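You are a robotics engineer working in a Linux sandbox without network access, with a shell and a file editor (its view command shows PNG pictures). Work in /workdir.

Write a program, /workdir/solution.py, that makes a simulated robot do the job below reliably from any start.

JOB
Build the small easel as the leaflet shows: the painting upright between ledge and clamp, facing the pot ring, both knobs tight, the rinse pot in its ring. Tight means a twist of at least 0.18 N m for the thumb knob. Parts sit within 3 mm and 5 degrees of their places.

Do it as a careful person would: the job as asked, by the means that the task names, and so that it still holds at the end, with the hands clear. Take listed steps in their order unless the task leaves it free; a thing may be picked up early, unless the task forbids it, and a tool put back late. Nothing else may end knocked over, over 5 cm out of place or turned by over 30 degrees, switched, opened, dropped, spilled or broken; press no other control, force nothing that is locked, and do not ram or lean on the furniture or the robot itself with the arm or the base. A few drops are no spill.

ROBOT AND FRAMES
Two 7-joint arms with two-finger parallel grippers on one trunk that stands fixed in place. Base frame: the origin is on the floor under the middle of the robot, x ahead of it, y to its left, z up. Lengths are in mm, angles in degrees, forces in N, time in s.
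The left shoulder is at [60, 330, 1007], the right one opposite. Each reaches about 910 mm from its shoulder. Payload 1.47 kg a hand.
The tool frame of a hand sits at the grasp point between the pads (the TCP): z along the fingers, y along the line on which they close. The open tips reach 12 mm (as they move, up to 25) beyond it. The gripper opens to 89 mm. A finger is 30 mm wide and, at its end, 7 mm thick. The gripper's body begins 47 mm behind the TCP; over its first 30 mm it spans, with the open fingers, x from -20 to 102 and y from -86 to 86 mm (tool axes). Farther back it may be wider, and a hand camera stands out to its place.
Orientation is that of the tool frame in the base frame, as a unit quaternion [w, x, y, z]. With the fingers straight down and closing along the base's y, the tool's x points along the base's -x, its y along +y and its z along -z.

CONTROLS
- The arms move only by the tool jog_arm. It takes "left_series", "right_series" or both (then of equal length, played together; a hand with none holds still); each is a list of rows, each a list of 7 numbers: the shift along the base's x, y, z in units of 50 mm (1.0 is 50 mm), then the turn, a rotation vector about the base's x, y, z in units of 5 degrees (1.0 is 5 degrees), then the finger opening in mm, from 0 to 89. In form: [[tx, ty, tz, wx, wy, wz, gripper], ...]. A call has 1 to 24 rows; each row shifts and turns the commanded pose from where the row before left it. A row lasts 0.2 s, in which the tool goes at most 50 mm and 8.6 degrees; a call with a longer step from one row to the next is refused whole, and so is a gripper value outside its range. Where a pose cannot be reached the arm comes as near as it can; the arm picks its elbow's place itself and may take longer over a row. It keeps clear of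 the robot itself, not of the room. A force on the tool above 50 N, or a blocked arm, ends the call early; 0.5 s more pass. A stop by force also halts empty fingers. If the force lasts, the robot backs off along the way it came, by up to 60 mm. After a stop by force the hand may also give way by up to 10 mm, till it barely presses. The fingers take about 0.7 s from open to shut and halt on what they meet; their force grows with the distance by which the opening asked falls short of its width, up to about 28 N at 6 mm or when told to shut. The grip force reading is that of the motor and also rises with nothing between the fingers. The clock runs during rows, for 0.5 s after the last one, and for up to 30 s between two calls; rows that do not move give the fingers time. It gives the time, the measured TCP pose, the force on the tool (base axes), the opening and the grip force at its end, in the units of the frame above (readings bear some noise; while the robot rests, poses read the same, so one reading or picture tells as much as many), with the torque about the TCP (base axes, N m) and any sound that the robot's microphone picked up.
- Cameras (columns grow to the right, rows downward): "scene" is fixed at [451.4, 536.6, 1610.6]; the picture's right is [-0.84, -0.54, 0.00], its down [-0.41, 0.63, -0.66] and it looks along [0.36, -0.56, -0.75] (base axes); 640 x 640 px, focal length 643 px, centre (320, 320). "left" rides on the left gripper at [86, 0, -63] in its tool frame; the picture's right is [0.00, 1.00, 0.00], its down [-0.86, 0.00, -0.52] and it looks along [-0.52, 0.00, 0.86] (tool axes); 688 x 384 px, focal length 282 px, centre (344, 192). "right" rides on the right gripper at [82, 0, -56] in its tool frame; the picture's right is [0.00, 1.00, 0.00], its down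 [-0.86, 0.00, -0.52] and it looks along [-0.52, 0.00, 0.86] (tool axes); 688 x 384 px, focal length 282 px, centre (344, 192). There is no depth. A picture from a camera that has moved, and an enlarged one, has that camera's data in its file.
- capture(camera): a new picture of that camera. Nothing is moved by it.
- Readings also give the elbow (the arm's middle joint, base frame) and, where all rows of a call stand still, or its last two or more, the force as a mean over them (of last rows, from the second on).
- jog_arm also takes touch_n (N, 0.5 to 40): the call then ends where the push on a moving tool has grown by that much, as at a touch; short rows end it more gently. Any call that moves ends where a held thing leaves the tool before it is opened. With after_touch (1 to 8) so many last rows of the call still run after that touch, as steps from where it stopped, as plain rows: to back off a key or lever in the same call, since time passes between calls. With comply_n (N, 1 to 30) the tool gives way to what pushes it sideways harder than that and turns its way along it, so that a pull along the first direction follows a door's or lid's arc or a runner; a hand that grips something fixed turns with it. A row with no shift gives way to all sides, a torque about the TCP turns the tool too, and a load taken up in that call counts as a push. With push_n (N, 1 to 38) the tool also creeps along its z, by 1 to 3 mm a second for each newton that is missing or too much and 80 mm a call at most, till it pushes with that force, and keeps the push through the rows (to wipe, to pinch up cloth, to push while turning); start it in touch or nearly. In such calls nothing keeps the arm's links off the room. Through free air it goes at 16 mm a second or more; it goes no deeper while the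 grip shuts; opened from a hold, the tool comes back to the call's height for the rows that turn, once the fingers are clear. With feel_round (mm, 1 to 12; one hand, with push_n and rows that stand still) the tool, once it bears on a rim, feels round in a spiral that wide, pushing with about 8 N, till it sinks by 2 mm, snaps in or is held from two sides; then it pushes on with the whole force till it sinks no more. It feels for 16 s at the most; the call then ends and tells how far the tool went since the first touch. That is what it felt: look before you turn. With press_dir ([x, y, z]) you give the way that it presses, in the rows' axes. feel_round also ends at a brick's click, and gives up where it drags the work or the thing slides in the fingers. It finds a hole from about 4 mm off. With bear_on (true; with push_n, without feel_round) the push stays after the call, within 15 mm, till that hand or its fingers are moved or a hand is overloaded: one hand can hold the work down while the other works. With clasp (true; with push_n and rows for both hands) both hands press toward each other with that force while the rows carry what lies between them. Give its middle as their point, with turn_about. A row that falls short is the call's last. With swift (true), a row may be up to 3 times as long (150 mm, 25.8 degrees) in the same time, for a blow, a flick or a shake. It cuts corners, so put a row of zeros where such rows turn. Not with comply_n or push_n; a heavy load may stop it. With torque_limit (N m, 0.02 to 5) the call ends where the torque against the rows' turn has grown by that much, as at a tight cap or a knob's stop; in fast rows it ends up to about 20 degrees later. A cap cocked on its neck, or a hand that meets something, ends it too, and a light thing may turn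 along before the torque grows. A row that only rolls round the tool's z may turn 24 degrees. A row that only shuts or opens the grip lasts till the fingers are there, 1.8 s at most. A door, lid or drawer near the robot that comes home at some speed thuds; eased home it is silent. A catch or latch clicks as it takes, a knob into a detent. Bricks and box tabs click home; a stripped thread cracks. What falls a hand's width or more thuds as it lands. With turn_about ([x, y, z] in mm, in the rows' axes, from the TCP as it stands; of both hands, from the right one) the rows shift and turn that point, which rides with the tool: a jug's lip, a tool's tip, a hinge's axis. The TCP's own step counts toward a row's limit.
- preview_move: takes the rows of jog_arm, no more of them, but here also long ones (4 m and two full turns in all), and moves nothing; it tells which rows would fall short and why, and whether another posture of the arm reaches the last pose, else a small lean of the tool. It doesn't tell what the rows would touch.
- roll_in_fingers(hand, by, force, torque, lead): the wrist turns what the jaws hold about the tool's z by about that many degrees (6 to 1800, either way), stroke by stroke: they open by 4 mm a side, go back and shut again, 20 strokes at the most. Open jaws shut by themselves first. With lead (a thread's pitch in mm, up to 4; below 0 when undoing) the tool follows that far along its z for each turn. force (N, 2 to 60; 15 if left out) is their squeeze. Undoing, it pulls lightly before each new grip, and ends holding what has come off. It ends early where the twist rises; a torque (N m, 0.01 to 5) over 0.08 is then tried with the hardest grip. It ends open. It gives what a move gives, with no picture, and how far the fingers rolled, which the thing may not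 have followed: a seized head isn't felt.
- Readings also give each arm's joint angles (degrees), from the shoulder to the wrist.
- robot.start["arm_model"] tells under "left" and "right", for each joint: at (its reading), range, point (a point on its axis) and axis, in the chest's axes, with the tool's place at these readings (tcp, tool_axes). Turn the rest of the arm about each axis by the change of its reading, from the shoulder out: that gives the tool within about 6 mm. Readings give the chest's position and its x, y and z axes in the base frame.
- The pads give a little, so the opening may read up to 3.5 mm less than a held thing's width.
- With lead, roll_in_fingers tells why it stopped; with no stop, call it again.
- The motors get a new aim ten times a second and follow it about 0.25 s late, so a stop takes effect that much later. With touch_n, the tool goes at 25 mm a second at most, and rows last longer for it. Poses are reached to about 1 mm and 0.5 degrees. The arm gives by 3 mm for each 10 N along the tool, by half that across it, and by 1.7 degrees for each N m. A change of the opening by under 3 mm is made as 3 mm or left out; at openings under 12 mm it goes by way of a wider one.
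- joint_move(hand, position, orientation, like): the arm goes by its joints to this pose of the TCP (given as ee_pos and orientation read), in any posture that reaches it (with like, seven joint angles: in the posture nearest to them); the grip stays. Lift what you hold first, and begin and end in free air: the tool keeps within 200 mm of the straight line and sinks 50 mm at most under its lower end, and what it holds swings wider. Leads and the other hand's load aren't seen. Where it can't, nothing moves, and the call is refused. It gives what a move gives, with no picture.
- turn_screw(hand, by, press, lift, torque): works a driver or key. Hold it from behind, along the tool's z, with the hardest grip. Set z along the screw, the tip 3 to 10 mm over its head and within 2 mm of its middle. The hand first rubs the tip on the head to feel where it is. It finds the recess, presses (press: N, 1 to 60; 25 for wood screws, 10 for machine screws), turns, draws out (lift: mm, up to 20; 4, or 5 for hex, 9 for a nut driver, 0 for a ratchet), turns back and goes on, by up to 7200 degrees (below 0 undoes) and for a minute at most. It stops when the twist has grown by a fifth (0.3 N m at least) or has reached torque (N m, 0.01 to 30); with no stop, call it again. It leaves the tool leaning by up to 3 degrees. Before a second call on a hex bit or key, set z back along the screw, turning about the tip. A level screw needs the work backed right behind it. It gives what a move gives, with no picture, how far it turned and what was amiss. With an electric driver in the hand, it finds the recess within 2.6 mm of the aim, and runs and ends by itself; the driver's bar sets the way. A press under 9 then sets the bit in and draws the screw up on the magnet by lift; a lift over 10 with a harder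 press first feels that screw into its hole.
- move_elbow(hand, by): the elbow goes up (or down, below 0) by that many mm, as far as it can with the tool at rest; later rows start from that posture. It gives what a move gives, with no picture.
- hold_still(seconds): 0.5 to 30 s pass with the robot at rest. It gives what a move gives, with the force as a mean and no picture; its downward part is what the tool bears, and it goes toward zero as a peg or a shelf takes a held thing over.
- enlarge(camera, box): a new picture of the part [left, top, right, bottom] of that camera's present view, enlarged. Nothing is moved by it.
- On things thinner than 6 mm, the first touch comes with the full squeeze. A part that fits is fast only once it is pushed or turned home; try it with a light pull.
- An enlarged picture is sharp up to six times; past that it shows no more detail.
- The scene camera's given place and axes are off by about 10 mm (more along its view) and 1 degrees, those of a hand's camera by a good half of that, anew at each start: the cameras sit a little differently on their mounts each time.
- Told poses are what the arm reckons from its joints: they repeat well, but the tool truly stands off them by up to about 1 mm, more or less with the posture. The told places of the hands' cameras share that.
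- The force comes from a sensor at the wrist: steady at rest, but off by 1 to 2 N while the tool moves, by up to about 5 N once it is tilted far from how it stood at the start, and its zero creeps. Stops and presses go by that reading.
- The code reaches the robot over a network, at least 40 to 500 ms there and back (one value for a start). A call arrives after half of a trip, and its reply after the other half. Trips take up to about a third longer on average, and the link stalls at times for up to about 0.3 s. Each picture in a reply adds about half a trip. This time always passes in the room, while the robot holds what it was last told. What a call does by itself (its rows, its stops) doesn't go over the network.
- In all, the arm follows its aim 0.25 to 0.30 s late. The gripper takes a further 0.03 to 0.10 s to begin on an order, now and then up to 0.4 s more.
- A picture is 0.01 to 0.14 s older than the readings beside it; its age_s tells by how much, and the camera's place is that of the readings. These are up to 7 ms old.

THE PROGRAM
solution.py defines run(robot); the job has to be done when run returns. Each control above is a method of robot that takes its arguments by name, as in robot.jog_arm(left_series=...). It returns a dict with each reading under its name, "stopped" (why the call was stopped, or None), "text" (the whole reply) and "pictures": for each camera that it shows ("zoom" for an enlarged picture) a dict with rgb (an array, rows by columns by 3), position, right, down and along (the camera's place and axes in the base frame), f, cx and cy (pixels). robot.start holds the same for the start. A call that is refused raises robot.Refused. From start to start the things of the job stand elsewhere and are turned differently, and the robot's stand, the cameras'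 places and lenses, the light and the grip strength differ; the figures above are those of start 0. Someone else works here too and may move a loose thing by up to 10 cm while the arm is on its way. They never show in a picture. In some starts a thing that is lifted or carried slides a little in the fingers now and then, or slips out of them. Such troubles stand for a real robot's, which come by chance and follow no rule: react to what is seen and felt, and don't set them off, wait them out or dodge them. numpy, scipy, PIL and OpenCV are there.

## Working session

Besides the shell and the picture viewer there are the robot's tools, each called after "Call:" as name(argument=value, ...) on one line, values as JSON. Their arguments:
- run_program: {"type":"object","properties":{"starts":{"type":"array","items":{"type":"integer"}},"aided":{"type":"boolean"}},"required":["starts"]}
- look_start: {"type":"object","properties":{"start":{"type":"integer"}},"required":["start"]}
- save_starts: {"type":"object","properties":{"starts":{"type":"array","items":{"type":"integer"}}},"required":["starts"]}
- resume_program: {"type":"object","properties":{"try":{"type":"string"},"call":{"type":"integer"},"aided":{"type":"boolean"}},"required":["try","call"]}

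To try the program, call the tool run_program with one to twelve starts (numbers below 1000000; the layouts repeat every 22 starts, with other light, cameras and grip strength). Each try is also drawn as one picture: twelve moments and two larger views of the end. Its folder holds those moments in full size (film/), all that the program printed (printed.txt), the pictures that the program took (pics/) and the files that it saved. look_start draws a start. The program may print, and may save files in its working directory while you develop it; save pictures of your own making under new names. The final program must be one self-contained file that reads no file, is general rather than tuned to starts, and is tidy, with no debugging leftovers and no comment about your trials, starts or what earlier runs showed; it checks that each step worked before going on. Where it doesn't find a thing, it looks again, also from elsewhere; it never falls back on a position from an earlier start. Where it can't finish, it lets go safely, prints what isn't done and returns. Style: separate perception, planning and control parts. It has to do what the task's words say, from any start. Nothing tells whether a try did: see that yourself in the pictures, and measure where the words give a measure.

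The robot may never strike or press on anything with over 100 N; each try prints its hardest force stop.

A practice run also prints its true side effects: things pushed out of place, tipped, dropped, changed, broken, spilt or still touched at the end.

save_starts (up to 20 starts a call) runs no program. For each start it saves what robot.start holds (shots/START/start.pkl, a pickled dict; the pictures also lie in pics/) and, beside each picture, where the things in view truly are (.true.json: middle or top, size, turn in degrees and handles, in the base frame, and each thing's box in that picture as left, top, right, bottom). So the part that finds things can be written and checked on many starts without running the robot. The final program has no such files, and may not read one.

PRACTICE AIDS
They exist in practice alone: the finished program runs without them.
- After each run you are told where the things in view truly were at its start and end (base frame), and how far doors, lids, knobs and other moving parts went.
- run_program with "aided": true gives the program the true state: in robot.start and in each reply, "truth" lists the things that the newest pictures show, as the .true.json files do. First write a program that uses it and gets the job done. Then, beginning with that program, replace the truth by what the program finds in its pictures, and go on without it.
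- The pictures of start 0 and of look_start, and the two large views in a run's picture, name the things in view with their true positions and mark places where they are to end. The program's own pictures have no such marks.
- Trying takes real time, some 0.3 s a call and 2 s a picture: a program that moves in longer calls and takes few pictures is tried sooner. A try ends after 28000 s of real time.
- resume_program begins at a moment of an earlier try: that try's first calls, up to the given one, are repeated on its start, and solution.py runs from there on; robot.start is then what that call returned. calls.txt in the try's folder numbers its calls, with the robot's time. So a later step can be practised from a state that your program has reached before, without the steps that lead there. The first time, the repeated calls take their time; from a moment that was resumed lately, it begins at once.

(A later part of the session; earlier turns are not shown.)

```bash
cd /workdir/dev; cat src/40_planning.py src/45_ways.py
```

```text
# ======================================================================================
# Planning: grasps, postures and free ways
# ======================================================================================
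Grasp = namedtuple("Grasp", "T width cost")             # T: the tool in the part's frame
Route = namedtuple("Route", "poses postures out cost")  # in to a seat, then out by the shift `out`
Move = namedtuple("Move", "arm thing grasp seat pick place cost hook", defaults=[None])
OPEN_TO_PICK, OPEN_TO_LEAVE = 22., 14.      # the fingers open this much beyond a part's width
LIFT = 55.


class Seat:
    """A pose that a part has or is to get, and the way into it as shifts from that pose."""

    def __init__(self, T, way=(Z * LIFT,), on_table=True, straight=False):
        self.T, self.way, self.on_table = T, list(way), on_table
        self.straight = straight    # the tool has to point along the part's axis
        self.up = unit(way[-1])

    def turned(self, S):
        return Seat(self.T @ S, self.way, self.on_table, self.straight)

    def shifts(self, spacing=45.):
        return spread(self.way + [np.zeros(3)], spacing)


def seat_for(world, kind, number):
    """The seat of a part on the easel as it now stands; there are two each for some kinds."""
    base = world.one("base").T
    if kind == "pot":
        return Seat(base @ RING, [Z * 40, Z * 20], False)
    if kind == "mast":
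        T = (base @ MAST_FRAME @ shift(MAST_X * (1, -1)[number], 0, -17) @ turn(X, -MAST_PLAY)
             @ shift(z=-16.7))
        return Seat(T, [T[:3, 2] * 62, T[:3, 2] * 41], False)
    masts = {mast.place: mast.T for mast in world.all("mast") if mast.mounted}
    feet, marks = (np.array([apply(masts[k], Z * z) for k in (0, 1)])
                   for z in (0, max(HEIGHTS[kind], MAST_WOOD)))
    if kind in ("spacer", "knob"):
        feet, marks = feet[[number]], marks[[number]]
    up = unit(marks.mean(0) - feet.mean(0))
    T = frame(feet.mean(0) + up * HEIGHTS[kind], base[:3, 1], up)
    if kind == "painting":
        return Seat(T @ shift(y=-18), [up * 35 - T[:3, 1] * 25, up * 15], False)
    clear = MAST_TIP + 6 - HEIGHTS[kind]
    return Seat(T, [up * (clear + 16), up * clear], False, kind == "knob")


def entry_of(thing, seat):
    """The point to look at when a part is about to go into its seat."""
    middle = apply(seat.T, thing.shape.middle) + seat.way[-1]
    return middle - seat.up * dict(mast=130, painting=50).get(thing.kind, 15)


def spread(points, spacing):
    """Points along a broken line, its corners included."""
    return np.array([points[0]] + [a + (b - a) * t for a, b in zip(points, points[1:]) for t in
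                                   np.linspace(0, 1, int(norm(b - a) / spacing) + 2)[1:]])


def padded(balls):
    """Balls with a margin that grows with their size: the fingers are known best."""
    return balls + np.clip(balls[..., 3:] * .3, 1.5, 12) * [0, 0, 0, 1]


def strain(q):
    """How awkward postures are."""
    beyond = np.maximum(0, np.maximum(EASY_LOW - q, q - EASY_HIGH))
    return ((beyond / 13) ** 2).sum(-1) + (q[..., 2] / 90) ** 2 + (q[..., 4] / 200) ** 2


def stretch_cost(arm, T):
    """A quick guess at the strain of tool poses, from the wrist's distance alone."""
    axis = T[..., :3, 2]
    v = arm.shoulder - T[..., :3, 3] + (LINKS[5, 2] + LINKS[6, 2]) * axis
    far = np.hypot((v * axis).sum(-1), norm(np.cross(v, axis), axis=-1) + LINKS[5, 0])
    cost = (np.maximum(far - 600, 0) / 25) ** 2 + (np.maximum(330 - far, 0) / 40) ** 2
    return np.where(far < 646, cost, np.inf)


def grasps_of(shape, arm, grips=None):
    """The ways to hold a part, rated by how much of the pads bears and how far from its middle."""
    grasps = []
    for axis, width, points in grips or shape.grips:
        tip = finger_tip(width)
        around = frame((0, 0, 0), Z if abs(axis[2]) < .9 else X, axis)
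        aims = [around[:3, :3] @ heading(angle) for angle in np.arange(0, 360, 7.5)]
        T = np.array([frame((0, 0, 0), side * axis, aim) for aim in aims for side in (-1, 1)])
        T = np.concatenate([moved(T, point - (tip - depth) * T[:, :3, 2])
                            for point in points for depth in (-11, -8, -4, 0, 4, 8, 13)])
        pads = np.array([(x, 0, tip - z, 0) for x in np.arange(-14, 15, 2)
                         for z in np.arange(1, 32, 2)], float)
        spots = carried(T, pads)[..., :3]
        bears = box_distances(spots, shape.boxes).min(-1) < 0
        count = np.maximum(bears.sum(1), 1)
        lever = norm((spots * bears[..., None]).sum(1) / count[:, None] - shape.middle, axis=1)
        aside = (pads[:, 0] * bears).sum(1) / count
        cost = (1 + (lever / 70) ** 2) * 100 / count + (aside / 8) ** 2
        body = arm.hand_balls(width)
        free = clearance(carried(T, padded(body[body[:, 2] < tip - 45])), shape.boxes) > 0
        grasps += [Grasp(T[k], width, cost[k]) for k in np.flatnonzero(free & (count >= 28))]
    return grasps


class Planner:
    """Works out where the arms can go in the world as it is believed to be."""

    def __init__(self, world):
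        self.world = world
        self.known_grasps = {}
        self.chance = np.random.default_rng(0)

    def grasps(self, thing):
        if thing.kind not in self.known_grasps:
            self.known_grasps[thing.kind] = grasps_of(thing.shape, self.world.arms["left"])
        return self.known_grasps[thing.kind]

    def ways_out(self, seat, T):
        """Shifts by which open hands at the poses T might leave a seat."""
        up = np.broadcast_to(seat.up, T[..., :3, 2].shape)
        if seat.on_table:
            return [up * LIFT]
        back = -T[..., :3, 2]
        aside = back - up * (back * up).sum(-1, keepdims=True)
        return [back * 60, unit(unit(aside) + .5 * up) * 65]

    def rate_hands(self, arm, thing, seat, grasps):
        """For each grasp, a guess at the cost of the hand at a seat, and its best way out."""
        others = self.world.boxes(without=[thing])
        everything = others + thing.boxes(seat.T)
        T = seat.T @ np.array([grasp.T for grasp in grasps])
        widths = np.array([grasp.width for grasp in grasps])
        shifts = seat.shifts(25.)
        cost = stretch_cost(arm, moved(T[:, None], shifts[[0, -1]])).max(1)
        cost[T[:, 2, 2] > .3] = np.inf
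        if seat.straight:
            cost[T[:, :3, 2] @ seat.T[:3, 2] > -.999] = np.inf
        outs = np.zeros((len(T), 3))
        for width in set(widths):
            shut = padded(arm.hand_balls(width))
            opened = padded(arm.hand_balls(width + (OPEN_TO_PICK if seat.on_table else OPEN_TO_LEAVE)))
            left = np.flatnonzero(np.isfinite(cost) & (widths == width))
            room = np.full(len(T), 99.)
            for balls, v, boxes in [(shut, shifts[-1], others), (opened, shifts[-1], everything)] + [
                    (shut, v, others) for v in shifts[:-1]]:
                if len(left):
                    room[left] = np.minimum(room[left], clearance(carried(moved(T[left], v), balls), boxes))
                    cost[left[room[left] < 0]] = np.inf
                    left = left[room[left] >= 0]
            best = np.full(len(left), -np.inf)
            for out in self.ways_out(seat, T[left]) if len(left) else []:
                gaps = [clearance(carried(moved(T[left], out * t), opened), everything)
                        for t in (.2, .45, .7, 1)]
                usable = (np.min(gaps, 0) >= 0) & np.isfinite(stretch_cost(arm, moved(T[left], out)))
                better = usable & (gaps[-1] > best)
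                best[better], outs[left[better]] = gaps[-1][better], out[better]
            cost[left] += np.where(best > 4, .5 / (1 + room[left]), np.inf)
        return cost, outs

    def chain(self, arm, poses, near=None, start=None):
        """The best postures along tool poses, and their cost; None where there are none."""
        def worth(q):
            return strain(q) + (0 if near is None else (np.abs(q - near).max(-1) / 160) ** 2)
        q = arm.inverse(poses[0]) if start is None else np.array([start])
        q = q[np.argsort(worth(q))[:60:5]]
        if not len(q):
            return None
        chains, fine = [], np.ones(len(q), bool)
        for T in poses:
            q, arrived = arm.follow(q, T)
            fine &= arrived & ((q > JOINT_LOW + 4) & (q < JOINT_HIGH - 4)).all(1) & (q[:, 3] > 27)
            if not fine.any():
                return None
            chains.append(q)
        chains = np.stack(chains, 1)[fine]
        room = clearance(padded(arm.link_balls(chains))[..., 3:, :], self.world.boxes()).min(1)
        cost = worth(chains[:, 0]) / 2 + strain(chains).max(1) / 2 + 8 / (4 + np.maximum(room, 0))
        cost[(room < 0) | (chains[:, 0, 3] > 150) | (chains[:, 0, 5] > 120)] = np.inf
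        return (chains[cost.argmin()], cost.min()) if np.isfinite(cost.min()) else None

    def route(self, arm, seat, G, out, near=None, start=None):
        """The postures for going into a seat, with the tool at G in the part's frame, and out."""
        poses = moved(seat.T @ G, np.vstack([seat.shifts(), out / 2, out]))
        found = self.chain(arm, poses, near, start)
        return found and Route(poses, found[0], out, found[1])

    def options(self, arm, thing, seat, grasps):
        """Every (cost, grasp, way out) that suits the hand at a seat, best first."""
        cost, outs = self.rate_hands(arm, thing, seat, grasps)
        return sorted(((cost[k] + grasps[k].cost, grasps[k], outs[k])
                       for k in np.flatnonzero(np.isfinite(cost))), key=lambda option: option[0])

    def direct_move(self, thing, seat, origin=None, grasps=None, enough=8):
        """The best way to bring a part into a seat with one grasp, or None."""
        origin, pairs = origin or Seat(thing.T), []
        for arm in self.world.arms.values():
            picks = self.options(arm, thing, origin, grasps or self.grasps(thing))[:400]
            for S in thing.shape.same if picks else []:
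                goal = seat.turned(S)
                cost, outs = self.rate_hands(arm, thing, goal, [pick[1] for pick in picks])
                pairs += [(picks[k][0] + cost[k], arm, picks[k][1], goal, picks[k][2], outs[k])
                          for k in np.flatnonzero(np.isfinite(cost))]
        moves, tried = [], []
        for guess, arm, grasp, goal, up, out in sorted(pairs, key=lambda pair: pair[0]):
            ends = np.r_[(origin.T @ grasp.T)[:3, :3].ravel(), (goal.T @ grasp.T)[:3, :3].ravel(),
                         grasp.T[:3, 3] / 150, arm.sense]
            if tried and norm(np.array(tried) - ends, axis=1).min() < .2:
                continue
            tried.append(ends)
            pick = self.route(arm, origin, grasp.T, up)
            place = pick and self.route(arm, goal, grasp.T, out, near=pick.postures[-1])
            if place:
                moves.append(Move(arm, thing, grasp, goal, pick, place, guess + pick.cost + place.cost))
            if len(moves) >= enough or len(tried) >= 60:
                break
        return min(moves, key=lambda move: move.cost, default=None)

    def placing(self, arm, seat):
        """The move that brings what an arm holds into a seat, or None."""
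        grasp = Grasp(inv(arm.in_hand), arm.gap, 0.)
        for cost, _, out in self.options(arm, arm.held, seat, [grasp]):
            place = self.route(arm, seat, grasp.T, out, near=arm.q)
            return place and Move(arm, arm.held, grasp, seat, None, place, cost + place.cost)
        return None

    def spare_places(self, thing, most=30):
        """Poses on free parts of the table, those in easy reach of both arms first."""
        shape, boxes = thing.shape, self.world.boxes(without=[thing])[1:]
        spots = grid((self.world.table_edge + 50, -520), (800, 340), 20)
        reach = np.max([norm(spots - arm.shoulder, axis=1) for arm in self.world.arms.values()], 0)
        upright = thing.T[2, :3] @ shape.rests[0][2, :3] > .95 or thing.kind == "painting"
        rests = shape.rests[:1] if upright else shape.rests
        places = []
        for spot in spots[np.argsort(reach)]:
            T = (pose(spot) @ turn(Z, self.chance.uniform(0, 360))
                 @ rests[self.chance.integers(len(rests)) * (len(places) % 2)])
            balls = carried(T, shape.balls)
            if (balls[:, 0].min() > self.world.table_edge + 25 and clearance(balls, boxes) > 30
                    and all(sum(apart(T, other)) > 50 for other in places)):
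                places.append(T)
                if len(places) == most:
                    break
        return places

    def relay(self, thing, seat):
        """A move to a place on the table from which a part can be brought into its seat, or None."""
        def uprightness(T):
            return max((T @ S)[2, :3] @ thing.shape.rests[0][2, :3] for S in thing.shape.same)
        righting = None
        for T in self.spare_places(thing):
            first = self.direct_move(thing, Seat(T), enough=3)
            if first and self.direct_move(thing, seat, Seat(T), enough=1):
                return first
            if first and uprightness(T) > uprightness(thing.T) + .5:
                righting = righting or first
        return righting

    def putting_down(self, arm):
        """A move that sets down what an arm holds on a free part of the table, or None."""
        for T in self.spare_places(arm.held, 120):
            for S in arm.held.shape.same:
                move = self.placing(arm, Seat(T @ S))
                if move:
                    return move
        return None

    def towing(self, base):
        """A move that drags the base by its ring toward the robot, or None."""
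        boxes = self.world.boxes(without=[base])[1:]
        grasps = grasps_of(base.shape, self.world.arms["left"], RING_GRIPS)
        goals = [moved(base.T, (-60, y, 0)) for y in (0, 10, -10, 20, -20)]
        goal = max(goals, key=lambda T: min(clearance(carried(T, base.shape.balls), boxes), 15))
        return self.direct_move(base, Seat(goal), grasps=grasps)

    def hook(self, move, front, tilt):
        """The route on which the far finger tips the painting forward into a move's grasp."""
        arm, T, G = move.arm, move.thing.T, move.grasp.T
        others, best = self.world.boxes(without=[move.thing]), None
        dip = 130 - apply(G, [(x, 0, finger_tip(50)) for x in (-16, 16)])[:, 2].min()
        corner = shift(0, -front * 8.5, 130)
        for pitch, gap in itertools.product(tilt + np.arange(0, 36, 6), (44, 56, 68, 80)):
            start = (T @ corner @ turn(X, -front * pitch) @ inv(corner)
                     @ moved(G, (0, front * (gap / 2 - 11), dip - 17)))
            poses = [moved(start, Z * z) for z in (LIFT, 25, 10)]
            poses = np.array(poses + [blend(start, move.pick.poses[-3], t) for t in np.linspace(0, 1, 5)]
                             + list(move.pick.poses[-2:]))
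            hand = carried(poses, arm.hand_balls(gap))
            if clearance(hand[:4], move.thing.boxes()).min() > 1.5 and clearance(hand, others).min() > 10:
                found = self.chain(arm, poses, near=move.pick.postures[0])
                if found and (not best or found[1] + pitch / 30 + gap / 60 < best[0].cost):
                    best = Route(poses, found[0], move.pick.out, found[1] + pitch / 30 + gap / 60), gap
        return best

    def tilting_move(self, painting, seat):
        """The move for a painting that is out of reach till it is tipped forward with its stand."""
        to_robot = self.world.arms["right"].shoulder - painting.middle
        front = np.sign(to_robot @ painting.T[:3, 1])
        pivot, moves = shift(0, front * 35, -STAND_FOOT), []
        for tilt in range(6, 33, 4):
            T = painting.T @ pivot @ turn(X, -front * tilt) @ inv(pivot)
            move = self.direct_move(painting, seat, Seat(T, [T[:3, 2] * LIFT]), enough=4)
            hook = move and self.hook(move, front, tilt)
            if hook:
                cost = move.cost - move.pick.cost + hook[0].cost + tilt / 8
                moves.append(move._replace(pick=hook[0], hook=hook[1], cost=cost))
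        return min(moves, key=lambda move: move.cost, default=None)

    def next_move(self, things, seat):
        """The best move that brings one of the things into the seat, or else nearer to that."""
        for plan in (self.direct_move, self.tilting_move, self.relay):
            moves = [plan(thing, seat) for thing in things
                     if plan != self.tilting_move or thing.kind == "painting"]
            if any(moves):
                return min(filter(None, moves), key=lambda move: move.cost)
        raise Trouble(f"the {things[0].kind} cannot be reached")

    def room(self, arm, q):
        """The least gap that an arm and its load have in the postures q (n, 7)."""
        hand = carried(arm.forward(q)[0], arm.load_balls())
        balls = np.concatenate([arm.link_balls(q)[:, 3:], hand], 1)
        other = self.world.arms[OTHER[arm.name]].balls()
        return np.minimum(clearance(balls, self.world.boxes()),
                          gap_between(balls[:, balls[0, :, 3] > 7], other[other[:, 3] > 7]) - 15)

    def via_postures(self, arm, ends, extra):
        """Postures to pass through: above and behind both ends, and some chosen by chance."""
        found = []
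        for q in ends:
            T = arm.forward(q)[0]
            inward = unit((arm.shoulder - T[:3, 3]) * [1, 1, 0])
            for v in (Z, Z + inward, inward + Z / 3, -T[:3, 2]):
                at = np.array([q])
                for distance in (40, 80, 130, 190, 260):
                    at, arrived = arm.follow(at, moved(T, unit(v) * distance))
                    if not arrived[0]:
                        break
                    found.append(at[0])
            found += [q + np.array([0, -lift, 0, bend, 0, wrist, 0])
                      for lift in (15, 30, 45) for bend in (-10, 15) for wrist in (0, lift - bend)]
        mix = self.chance.uniform(0, 1, (extra, 1)) + self.chance.normal(0, .25, (extra, 7))
        found += list(ends[0] + (ends[1] - ends[0]) * mix + self.chance.normal(0, 16, (extra, 7))
                      + [0, -8, 0, 0, 0, 0, 0])
        A, B = arm.forward(np.array(ends))[0]
        for t in self.chance.uniform(0, 1, extra):
            aside = self.chance.uniform((-200, -200, 0), (100, 200, 0))
            q = arm.inverse(moved(blend(A, B, t), aside + Z * self.chance.exponential(90)))
            found += list(q[np.argsort(norm(q - ends[0] - (ends[1] - ends[0]) * t, axis=1))[:1]])
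        q = np.array(found)
        q = q[((q > JOINT_LOW + 5) & (q < JOINT_HIGH - 5)).all(1) & (q[:, 5] < 118)
              & (q[:, 3] > 32) & (q[:, 3] < 150)]
        return q[self.room(arm, q) > 15]

    def leg_cost(self, arm, a, b, margin):
        """What a straight move in the joints costs beyond its length; infinite if it is not free."""
        for spacing in (9, 1.5):
            t = np.linspace(0, 1, int(np.abs(b - a).max() / spacing) + 3)[:, None]
            q = a + (b - a) * t
            T = arm.forward(q)[0]
            p, room = T[:, :3, 3], self.room(arm, q)
            wanted = np.minimum(margin, np.minimum(room[0] - 2 + .15 * norm(p - p[0], axis=1),
                                                   room[-1] - 2 + .15 * norm(p - p[-1], axis=1)))
            if ((room < wanted).any() or p[:, 2].min() < min(p[0, 2], p[-1, 2]) - 40
                    or norm(p - p[0] - (p[-1] - p[0]) * t, axis=1).max() > 180):
                return np.inf
        cost = 2 * max(0, 30 - np.percentile(room, 30))
        if arm.held:    # should it slip, it is to land on the table, and from no great height
            load = (T @ arm.in_hand @ np.r_[arm.held.shape.middle, 1])[:, :3]
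            cost += 2 * max(0, self.world.table_edge + 35 - load[:, 0].min())
            cost += .3 * max(0, load[:, 2].max() - max(load[0, 2], load[-1, 2]))
            if arm.held.kind == "pot":
                cost += 300 * max(0, .9 - (T @ arm.in_hand)[:, 2, 2].min())
        return cost

    def way(self, arm, goal, refused=()):
        """Postures that lead from where the arm is to the goal by free straight moves, or None.

        Moves like the `refused` pairs of postures are left out.
        """
        for extra, margin in ((20, 22), (60, 18), (160, 12)):
            q = np.vstack([arm.q, goal, self.via_postures(arm, [arm.q, goal], extra)])
            weights = 45 + norm((q[:, None] - q) * [1, 1, .8, .8, .5, .5, .3], axis=-1)
            for a, b in refused:
                weights[np.ix_(np.abs(q - a).max(1) < 12, np.abs(q - b).max(1) < 12)] = np.inf
            checked = np.eye(len(q), dtype=bool)
            while True:
                spent = (checked.sum() - len(q)) / (2 * (250 + 5 * extra))
                guessed = np.where(checked, weights, weights * (1 + 3 * spent) if spent < 1 else np.inf)
                before = dijkstra(np.where(np.isfinite(guessed), guessed, 0), indices=0,
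                                  return_predecessors=True)[1]
                if before[1] < 0:
                    break
                nodes = [1]
                while nodes[0]:
                    nodes.insert(0, before[nodes[0]])
                legs = [(i, j) for i, j in zip(nodes, nodes[1:]) if not checked[i, j]]
                if not legs:
                    return q[nodes[1:]]
                for i, j in legs:
                    weights[i, j] = weights[j, i] = weights[i, j] + self.leg_cost(arm, q[i], q[j], margin)
                    checked[i, j] = checked[j, i] = True
        return None

    def aiming(self, arm, target, toward, distance, roll=0., dip=20.):
        """The tool pose whose camera sees the target from that side, `dip` off the tool's axis."""
        z = -unit(toward)
        up = Z if abs(z[2]) < .97 else unit((target - arm.shoulder) * [1, 1, 0])
        R = (frame((0, 0, 0), np.cross(z, up), z) @ turn(Z, roll) @ turn(Y, dip))[:3, :3]
        return pose(target - z * distance - R @ arm.lens[:3, 3], R)

    def route_balls(self, arm, route, gap=FULL_GAP):
        """Balls that cover an arm all along a route."""
        balls = np.concatenate([arm.link_balls(route.postures),
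                                carried(route.poses, arm.hand_balls(gap))], 1).reshape(-1, 4)
        return balls[balls[:, 3] > 7]

    def lookout(self, arm, target, worth, distances=(300,), avoid=None, elevations=(20, 35, 50, 70)):
        """The best posture from which the arm's camera sees the target.

        `worth` rates a camera pose; the arm keeps off the balls `avoid`.
        """
        poses = np.array([self.aiming(arm, target, heading(azimuth) + Z * np.tan(np.radians(elevation)),
                                      distance, roll, dip)
                          for azimuth in range(0, 360, 20) for elevation in elevations
                          for distance in distances
                          for roll, dip in ((0, 25), (-50, 25), (50, 25), (0, 10))])
        cost, hand = stretch_cost(arm, poses), arm.load_balls()
        poses, cost = poses[cost < 2], cost[cost < 2]
        balls = carried(poses, hand[hand[:, 3] > 7])
        free = clearance(balls, self.world.boxes()) > 40
        if avoid is not None:
            free &= gap_between(balls, avoid) > 45
        rated = sorted(((c / 2 - worth(T @ arm.lens), k) for k, (T, c) in enumerate(zip(poses, cost))
                        if free[k]))
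        best = (np.inf, None)
        for guess, k in rated[:60]:
            if guess > best[0] - .2:
                break
            found = self.chain(arm, [poses[k]], near=arm.q)
            if found and guess + found[1] / 2 < best[0]:
                links = arm.link_balls(found[0][0])
                if avoid is None or gap_between(links, avoid) > 35:
                    best = (guess + found[1] / 2, found[0][0])
        return best[1]

    def watching(self, move):
        """The posture in which the other arm best sees a move's end and is out of its way; or None."""
        arm, seat = move.arm, move.seat
        target, T = entry_of(move.thing, seat), move.place.poses[0]
        hand = np.vstack([carried(T, arm.hand_balls(move.grasp.width)),
                          arm.link_balls(move.place.postures[0])])
        boxes = self.world.solids(without=[move.thing])
        points = target + np.array(list(itertools.product((-25, 0, 25), repeat=3)))
        own = unit(apply(T @ arm.lens, (0, 0, 0)) - target)

        def worth(C):
            v = unit(C[:3, 3] - target)
            return (4 * (1 - hidden(points, C[:3, 3], boxes, hand).mean())
                    + 1.5 * norm(np.cross(v, own)) - 1.5 * abs(v[2] - .45))
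        avoid = np.vstack([self.route_balls(arm, move.place), arm.balls()]
                          + ([self.route_balls(arm, move.pick)] if move.pick else []))
        return self.lookout(self.world.arms[OTHER[arm.name]], target, worth, (280, 350), avoid)

    def working_places(self, base):
        """Free places for the base, best first, from which both arms reach all along the masts."""
        others = [thing for thing in self.world.things if thing is not base]
        boxes = [b for thing in others for b in thing.boxes()]
        handles = np.array([np.r_[thing.middle, 8 if thing.shape.radius > 60 else 20]
                            for thing in others if not thing.mounted])
        rim = apply(shift(z=8), [(x, y, 0) for x in np.linspace(-120, 120, 25) for y in (-92, 92)]
                    + [(x, y, 0) for x in (-120, -60, 0, 60, 120) for y in np.linspace(-92, 92, 19)])
        rated = []
        for x, y, yaw in itertools.product(range(575, 636, 10), range(-140, -39, 6), range(0, 31, 5)):
            T = shift(x, y, TABLE_Z) @ turn(Z, yaw)
            edge = apply(T, rim)
            room = box_distances(edge, boxes).min()
            elbow_room = (box_distances(handles[:, :3], base.boxes(T)).min(1) - handles[:, 3]).min()
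            overhang = self.world.table_edge - edge[:, 0].min()
            far_knob = T @ MAST_FRAME @ shift(MAST_X, 4, MAST_TIP + 25) @ turn(X, 179)
            cost = (3 * min(stretch_cost(arm, far_knob) for arm in self.world.arms.values())
                    + ((x - 600) / 15) ** 2 + ((y + 75) / 25) ** 2 + ((yaw - 23) / 8) ** 2
                    + (max(0, 16 - room) / 4) ** 2 + (max(0, 36 - elbow_room) / 5) ** 2
                    + (max(0, overhang - 10) / 12) ** 2)
            if room > 6 and np.isfinite(cost):
                rated.append((cost, T))
        return [T for _, T in sorted(rated, key=lambda place: place[0])]
```

```bash
cd /workdir/dev; cat src/50_control.py src/60_eyes.py
```

```text
# ======================================================================================
# Control
# ======================================================================================
REST = np.array([-10, -20, 0, 125, 0, 50, 0.])      # a posture above and short of the table


class Refusal(Trouble):
    """The robot would not take an order."""


def tool_pose(reply, hand):
    w, x, y, z = reply[hand + "_orientation"]
    return pose(reply[hand + "_ee_pos"], Rotation.from_quat([x, y, z, w]).as_matrix())


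class Control:
    """Sends orders to the robot and keeps the world's arms up to date."""

    def __init__(self, robot):
        self.robot, start = robot, robot.start
        self.world = World({
            hand: Arm(hand, start["arm_model"][hand], start["chest position"],
                      inv(tool_pose(start, hand)) @ camera_pose(start["pictures"][hand]))
            for hand in HANDS})
        self.planner = Planner(self.world)
        self.asked_gap = dict.fromkeys(HANDS, FULL_GAP)
        self.note(start)

    def note(self, reply):
        for hand, arm in self.world.arms.items():
            if hand + "_ee_pos" in reply:
                arm.T, arm.q = tool_pose(reply, hand), np.array(reply[hand + "_joint angles"])
                arm.gap = float(np.clip(reply[hand + "_finger_gap"], 0, FULL_GAP))
                arm.force = np.array(reply[hand + "_wrist_force"])
                if arm.held:
                    arm.held.T = arm.T @ arm.in_hand

    def call(self, name, **arguments):
        try:
            reply = getattr(self.robot, name)(**arguments)
        except self.robot.Refused as refusal:
            raise Refusal(f"{name} refused: {refusal}") from None
        self.note(reply)
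        for arm in self.world.arms.values():
            if arm.held and arm.gap < arm.held_gap - 4:
                raise Trouble(f"the {arm.held.kind} slipped out of the {arm.name} hand")
        return reply

    def go(self, arm, goal, room=None):
        """Moves an arm through free air to a posture; the other arm makes way where it must.

        `room` is balls that cover what the arm needs there.
        """
        other = self.world.arms[OTHER[arm.name]]
        if room is None:
            room = np.vstack([arm.link_balls(goal), carried(arm.forward(goal)[0], arm.load_balls())])
        if gap_between(other.balls(), room) < 25:
            self.travel(other, REST)
        if not (self.travel(arm, goal) or self.travel(other, REST) and self.travel(arm, goal)):
            raise Trouble(f"no free way for the {arm.name} arm")

    def travel(self, arm, goal):
        """Follows a free way to a posture; tells whether there was one."""
        refused = []
        for _ in range(6):
            way = [] if np.abs(goal - arm.q).max() < 1 else self.planner.way(arm, goal, refused)
            if way is None:
                break
            if all(self.swing(arm, q, refused) for q in way):
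                return True
        return False

    def swing(self, arm, q, refused):
        """Moves straight in the joints; tells whether the arm got there, and notes a refusal."""
        T = arm.forward(q)[0]
        x, y, z, w = Rotation.from_matrix(T[:3, :3]).as_quat()
        try:
            reply = self.call("joint_move", hand=arm.name, position=T[:3, 3].tolist(),
                              orientation=[w, x, y, z], like=q.tolist())
        except Refusal:
            refused.append((arm.q, q))
            return False
        if reply["stopped"]:
            raise Trouble(f"the {arm.name} arm was stopped: {reply['stopped']}")
        return np.abs(arm.q - q).max() < 15

    def rows(self, arm, rows, **options):
        """Plays rows of (shift, turn, opening); tells why they were cut short, if they were."""
        for k in range(0, len(rows), 24):
            series = (np.array(rows[k:k + 24]) / [50, 50, 50, 5, 5, 5, 1]).tolist()
            reply = self.call("jog_arm", **{arm.name + "_series": series}, **options)
            if reply["stopped"]:
                return reply["stopped"]
        return None

    def glide(self, arm, *poses, pace=20., gap=None, **options):
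        """Moves the tool along straight lines through the poses, `pace` mm to a row."""
        if gap is not None:
            self.asked_gap[arm.name] = float(np.clip(gap, 0, FULL_GAP))
        rows = []
        for A, B in zip((arm.T,) + poses, poses):
            step = step_between(A, B)
            n = int(max(norm(step[:3]) / pace, norm(step[3:]) / min(pace / 2, 7))) + 1
            rows += [np.r_[step / n, self.asked_gap[arm.name]]] * n
        return self.rows(arm, rows, **options)

    def grip(self, arm, gap):
        self.asked_gap[arm.name] = float(np.clip(gap, 0, FULL_GAP))
        self.rows(arm, [np.r_[np.zeros(6), self.asked_gap[arm.name]]])

    def close_on(self, arm, thing, grasp):
        """Shuts the fingers on a part; they centre and square it. Tells whether they hold it."""
        off = step_between(np.eye(4), inv(thing.T @ grasp.T) @ arm.T) * [1, 0, 1, 0, 1, 0]
        self.grip(arm, 0)
        if not -(9 if thing.kind == "painting" else 3.5) < arm.gap - grasp.width < 3:
            return False
        arm.held, arm.held_gap, arm.in_hand = thing, arm.gap, inv(grasp.T @ twist(off))
        thing.T, thing.place = arm.T @ arm.in_hand, None
        return True

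    def release(self, arm, gap):
        arm.held = None
        self.grip(arm, gap)


# ======================================================================================
# Looking: takes the pictures and keeps the world's things where they show them
# ======================================================================================
TABLE_AREA = (490, -640), (1000, 480)


class Eyes:
    """Knows from where to look, and what to make of the views."""

    def __init__(self, control):
        self.control, self.world, self.planner = control, control.world, control.planner
        self.first_pictures = control.robot.start["pictures"]
        self.used = {hand: [] for hand in HANDS}    # camera poses that were looked from

    def whole(self, camera, picture=None):
        picture = picture or self.control.call("capture", camera=camera)["pictures"][camera]
        view = View(picture, camera, self.world)
        colour = view.measure_table()
        if colour is not None:
            view.table_colour = self.world.table_colours[camera] = colour
        return view

    def close_up(self, camera, point, size):
        """An enlarged view round a point, about `size` mm high."""
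        picture, arm = self.first_pictures[camera], self.world.arms.get(camera)
        C = arm.T @ arm.lens if arm else camera_pose(picture) @ self.world.lens_errors[camera]
        local, full = apply(inv(C), point), np.array(np.shape(picture["rgb"])[1::-1])
        share = size * picture["f"] / max(local[2], 1) / full[1]
        if share > .9:
            return self.whole(camera)
        half = full / 2 * max(share, 1 / 6)
        middle = np.clip(local[:2] / local[2] * picture["f"] + full / 2, half, full - half)
        corners = np.r_[middle - half, middle + half].round().astype(int).tolist()
        reply = self.control.call("enlarge", camera=camera, box=corners)
        return View(reply["pictures"]["zoom"], camera, self.world)

    def look_down(self, hand, target, distances):
        """Views of a spot on the table, from a side not yet looked from: one, or none."""
        arm, target = self.world.arms[hand], np.r_[target[:2], TABLE_Z]
        boxes, balls = self.world.solids(), self.world.arms[OTHER[hand]].balls()
        points = grid(target - 60, target + 61, 30, TABLE_Z + 20)

        def worth(C):
            novelty = min([apart(C, E)[1] + apart(C, E)[0] / 8 for E in self.used[hand][-4:]] + [60])
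            return (novelty / 20 - 4 * abs(unit(C[:3, 3] - target)[2] - .88)
                    - 4 * hidden(points, C[:3, 3], boxes, balls).mean())
        q = self.planner.lookout(arm, target, worth, distances, balls, (45, 60, 75))
        if q is None or not self.control.travel(arm, q):
            return []
        self.used[hand].append(arm.T @ arm.lens)
        return [self.whole(hand)]

    def look_round(self):
        """Views of the table's middle and views of its two halves."""
        middle, halves, scene = [], [], self.whole("scene")
        spots = dict(left=[(680, 230), (620, 180)], right=[(740, -400), (660, -380)])
        halves += self.look_down("right", spots["right"][0], (380, 440))
        for hand, spot in (("left", spots["left"][0]), ("right", spots["right"][1])):
            for distance in (300, 370, 330):
                middle += self.look_down(hand, (690, -100), (distance,))
            halves += self.look_down(hand, spot, (380, 440))
        halves += self.look_down("left", spots["left"][1], (380, 440))
        return middle, [scene] + halves

    def survey(self):
        """Finds how the cameras sit and where everything lies."""
        world = self.world
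        at_start = [self.whole(camera, picture) for camera, picture in self.first_pictures.items()]
        for arm in world.arms.values():
            self.control.grip(arm, 15)
        for _ in range(3):
            middle, views = self.look_round()
            base = calibrate(world, [view for view in middle + views[:1] if view.table_colour is not None])
            if base:
                break
        else:
            raise Trouble("the base is not to be seen")
        for view in at_start + views:
            view.first = view.told @ world.lens_errors[view.camera]
        world.things, base.place = [base], 0
        world.table_edge = find_table_edge([view for view in at_start + views + middle
                                            if view.table_colour is not None])
        views += middle[::3]
        world.things += search(views, ["leaflet"], grid((780, -100), (1200, 400), 16), world.things)
        self.add_missing(views, grid(*TABLE_AREA))
        parts = [thing for thing in world.things if thing.kind not in ("leaflet", "stand")]
        fit_lenses(world, list({id(view): view for view in views + middle}.values()),
                   [on_table(thing, 3, 3) for thing in parts], (2, 1.5, 1, 1))
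        self.find_missing()
        world.unseen = []

    def add_missing(self, views, spots, rests=1):
        """Searches the views for the parts that are not yet found."""
        on_plate = box_distances(spots + Z * 5, self.world.one("base").boxes()[:1])[:, 0] < 0
        spots = spots + np.outer(on_plate, Z * PLATE)
        for kinds in self.world.missing():
            for thing in search(views, kinds, spots, self.world.things, rests):
                self.world.things.append(thing)
                if thing.kind == "painting" and not self.world.all("stand"):
                    self.world.things.append(Thing("stand", thing.T @ shift(z=-STAND_FOOT)))

    def find_missing(self, near=None):
        """Looks again, from new sides, for the parts that are not found: first near a given point."""
        if near is not None and self.world.missing():
            near = np.clip(near[:2], np.add(TABLE_AREA[0], 60), (820, 330))
            views = [view for hand in HANDS for view in self.look_down(hand, near, (330, 420, 520))]
            views.append(self.close_up("scene", np.r_[near, TABLE_Z], 500))
            self.add_missing(views, grid(np.maximum(near - 200, TABLE_AREA[0]), near + 200), 4)
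        for x in (620, 780):
            if self.world.missing():
                views = []
                for hand, y in (("left", 260), ("right", -420), ("left", 20), ("right", -200)):
                    views += self.look_down(hand, (x, y), (380, 460))
                views.append(self.whole("scene"))
                self.add_missing(views, grid(*TABLE_AREA))
                self.add_missing(views, grid(*TABLE_AREA, 12), 4)

    def relocate(self, thing, views, radius):
        """Sets a standing thing to its best match within the radius; tells whether there is one."""
        known = self.world.standing(without=[thing] + self.world.all("stand") * (thing.kind == "painting"))
        if thing.kind == "base":
            known = [other for other in known if not other.mounted]
        screens = [b for other in known for b in solids_of(other.shape, other.T)]
        screens += self.world.solids(without=self.world.standing())
        options = [judge(views, on_table(thing, 4, 4), screens)]
        if radius:
            middle = thing.middle
            spots = grid(middle - radius, middle + radius + 1, 6 if radius < 60 else 9)
            options += finds(views, thing.kind, spots, known, most=3)
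        best = max(options, key=lambda find: find.weight + .03 * (find is options[0]))
        if best.quality < FOUND:
            return False
        T = min((best.thing.T @ S for S in thing.shape.same), key=lambda T: apart(T, thing.T)[1])
        if thing.kind in ("knob", "pot"):
            T = frame(T[:3, 3], thing.T[:3, 1], T[:3, 2])
        change = T @ inv(thing.T)
        for other in self.world.things:
            if (other is thing or thing.kind == "base" and other.mounted or thing.kind == "painting"
                    and other.kind == "stand" and norm(other.middle - thing.middle) < 80):
                other.T = change @ other.T
        return True

    def refresh(self, views, without=()):
        """Checks that the things in view still stand where they did, and follows those that do not."""
        for thing in self.world.standing(without):
            if thing.kind == "base" or not (thing.mounted or thing.kind in ("stand", "leaflet")):
                find = judge(views, on_table(thing, 3, 3), self.world.solids(without=[thing]))
                if find.share > .35 and find.quality < .3:
                    self.relocate(thing, views, 130)

    def before_pick(self, arm, thing):
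        """Finds exactly where the part under a hand lies."""
        views = [self.whole(arm.name), self.whole("scene")]
        self.refresh(views, without=[thing])
        if not (self.relocate(thing, views, 30) or self.relocate(thing, views, 130)):
            if thing.kind != "base":
                self.world.things.remove(thing)
            raise Trouble(f"the {thing.kind} is not where it was")

    def views_of(self, point, size, arm):
        """Views of a point by the easel: from the working arm, the other arm and the scene camera."""
        base = self.world.one("base")
        span = norm(point - base.middle) + 260
        return [self.whole(arm.name), self.close_up(OTHER[arm.name], point, size),
                self.close_up("scene", (point + base.middle) / 2, span)]

    def easel_models(self, doubtful=None):
        """Models of the mounted parts; they slide together, and each has its play."""
        slide = Freedom(3, 3, .8, .1, .1, 1), pose(self.world.one("base").middle)
        models = []
        for thing in self.world.things:
            if thing.kind == "base":
                models.insert(0, Model(thing, slide))
            elif thing.mounted:
                if thing.kind == "mast":
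                    play = Freedom(0, 0, 0, .4, .4, 1), thing.T @ shift(z=17)
                elif thing is doubtful:
                    play = Freedom(3, 3, 3, 4, 4, 4), pose(thing.middle)
                else:
                    play = Freedom(.7, .7, .4, 1, 1, 1.5), pose(thing.middle)
                models.append(Model(thing, play, slide))
        return models

    def fit_easel(self, views, extra=(), doubtful=None):
        """Fits the easel, and further models, to the views; gives the models with the base first."""
        screens = self.world.solids(without=[thing for thing in self.world.things if thing.mounted]
                                    + [model.thing for model in extra])
        for _ in range(2):
            for view in views[1:]:
                view.links = [(Freedom(.6, .6, .6, .06, .06, .06), view.first)]
            models = self.easel_models(doubtful) + list(extra)
            fit(views, models, screens)
            base = models[0]
            if base.support > .45 or base.seen < 40:
                return models
            if not self.relocate(base.thing, views, 130):
                break
        raise Trouble("the easel is not where it was")

    def slid_in_hand(self, arm, views, shape):
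        """The pose that best suits a held part which may have slid between the pads."""
        screens = self.world.solids(without=[arm.held])
        samples = [some(shape.edges[in_sight(view, shape, arm.held.T, screens)], 160) for view in views]
        poses, scores = climb(lambda poses, slack: edge_match(views, samples, poses, slack),
                              np.repeat(arm.held.T[None], 8, 0), arm.T[:3, :3],
                              apply(inv(arm.in_hand), (0, 0, 15)), (7, 0, 7, 0, 9, 0), 5, 40)
        return poses[scores.argmax()]

    def before_placing(self, arm, point):
        """Finds exactly how a hand holds its part, and how the easel stands to it."""
        thing = arm.held
        shape = SQUEEZED_PAINTING if thing.kind == "painting" else thing.shape
        views = self.views_of(point, 170 if shape.radius < 60 or thing.kind == "mast" else 260, arm)
        fits = []
        for T in (thing.T, self.slid_in_hand(arm, views, shape)):
            model = Model(thing, (Freedom(3, .4, 3, .6, 3, .6), arm.T))
            model.first, model.shape = T, shape
            fits.append(self.fit_easel(views, [model]))
        models = fits[1] if fits[1][-1].support > fits[0][-1].support + .03 else fits[0]
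        for model in models[:-1]:
            model.thing.T = model.T
        if models[-1].support < FOUND and models[-1].seen > 25:
            raise Trouble(f"the {thing.kind} is not seen in the hand")
        thing.T, arm.in_hand = models[-1].T, inv(arm.T) @ models[-1].T

    def after_placing(self, arm, thing):
        """Finds how a part sits on the easel; tells whether it is seen there."""
        views = self.views_of(thing.middle, max(120, 2.4 * thing.shape.radius), arm)
        models = self.fit_easel(views, doubtful=thing)
        own = next(model for model in models if model.thing is thing)
        if own.support < FOUND and own.seen > 25:
            return False
        for model in models:
            model.thing.T = model.T
        return True
```

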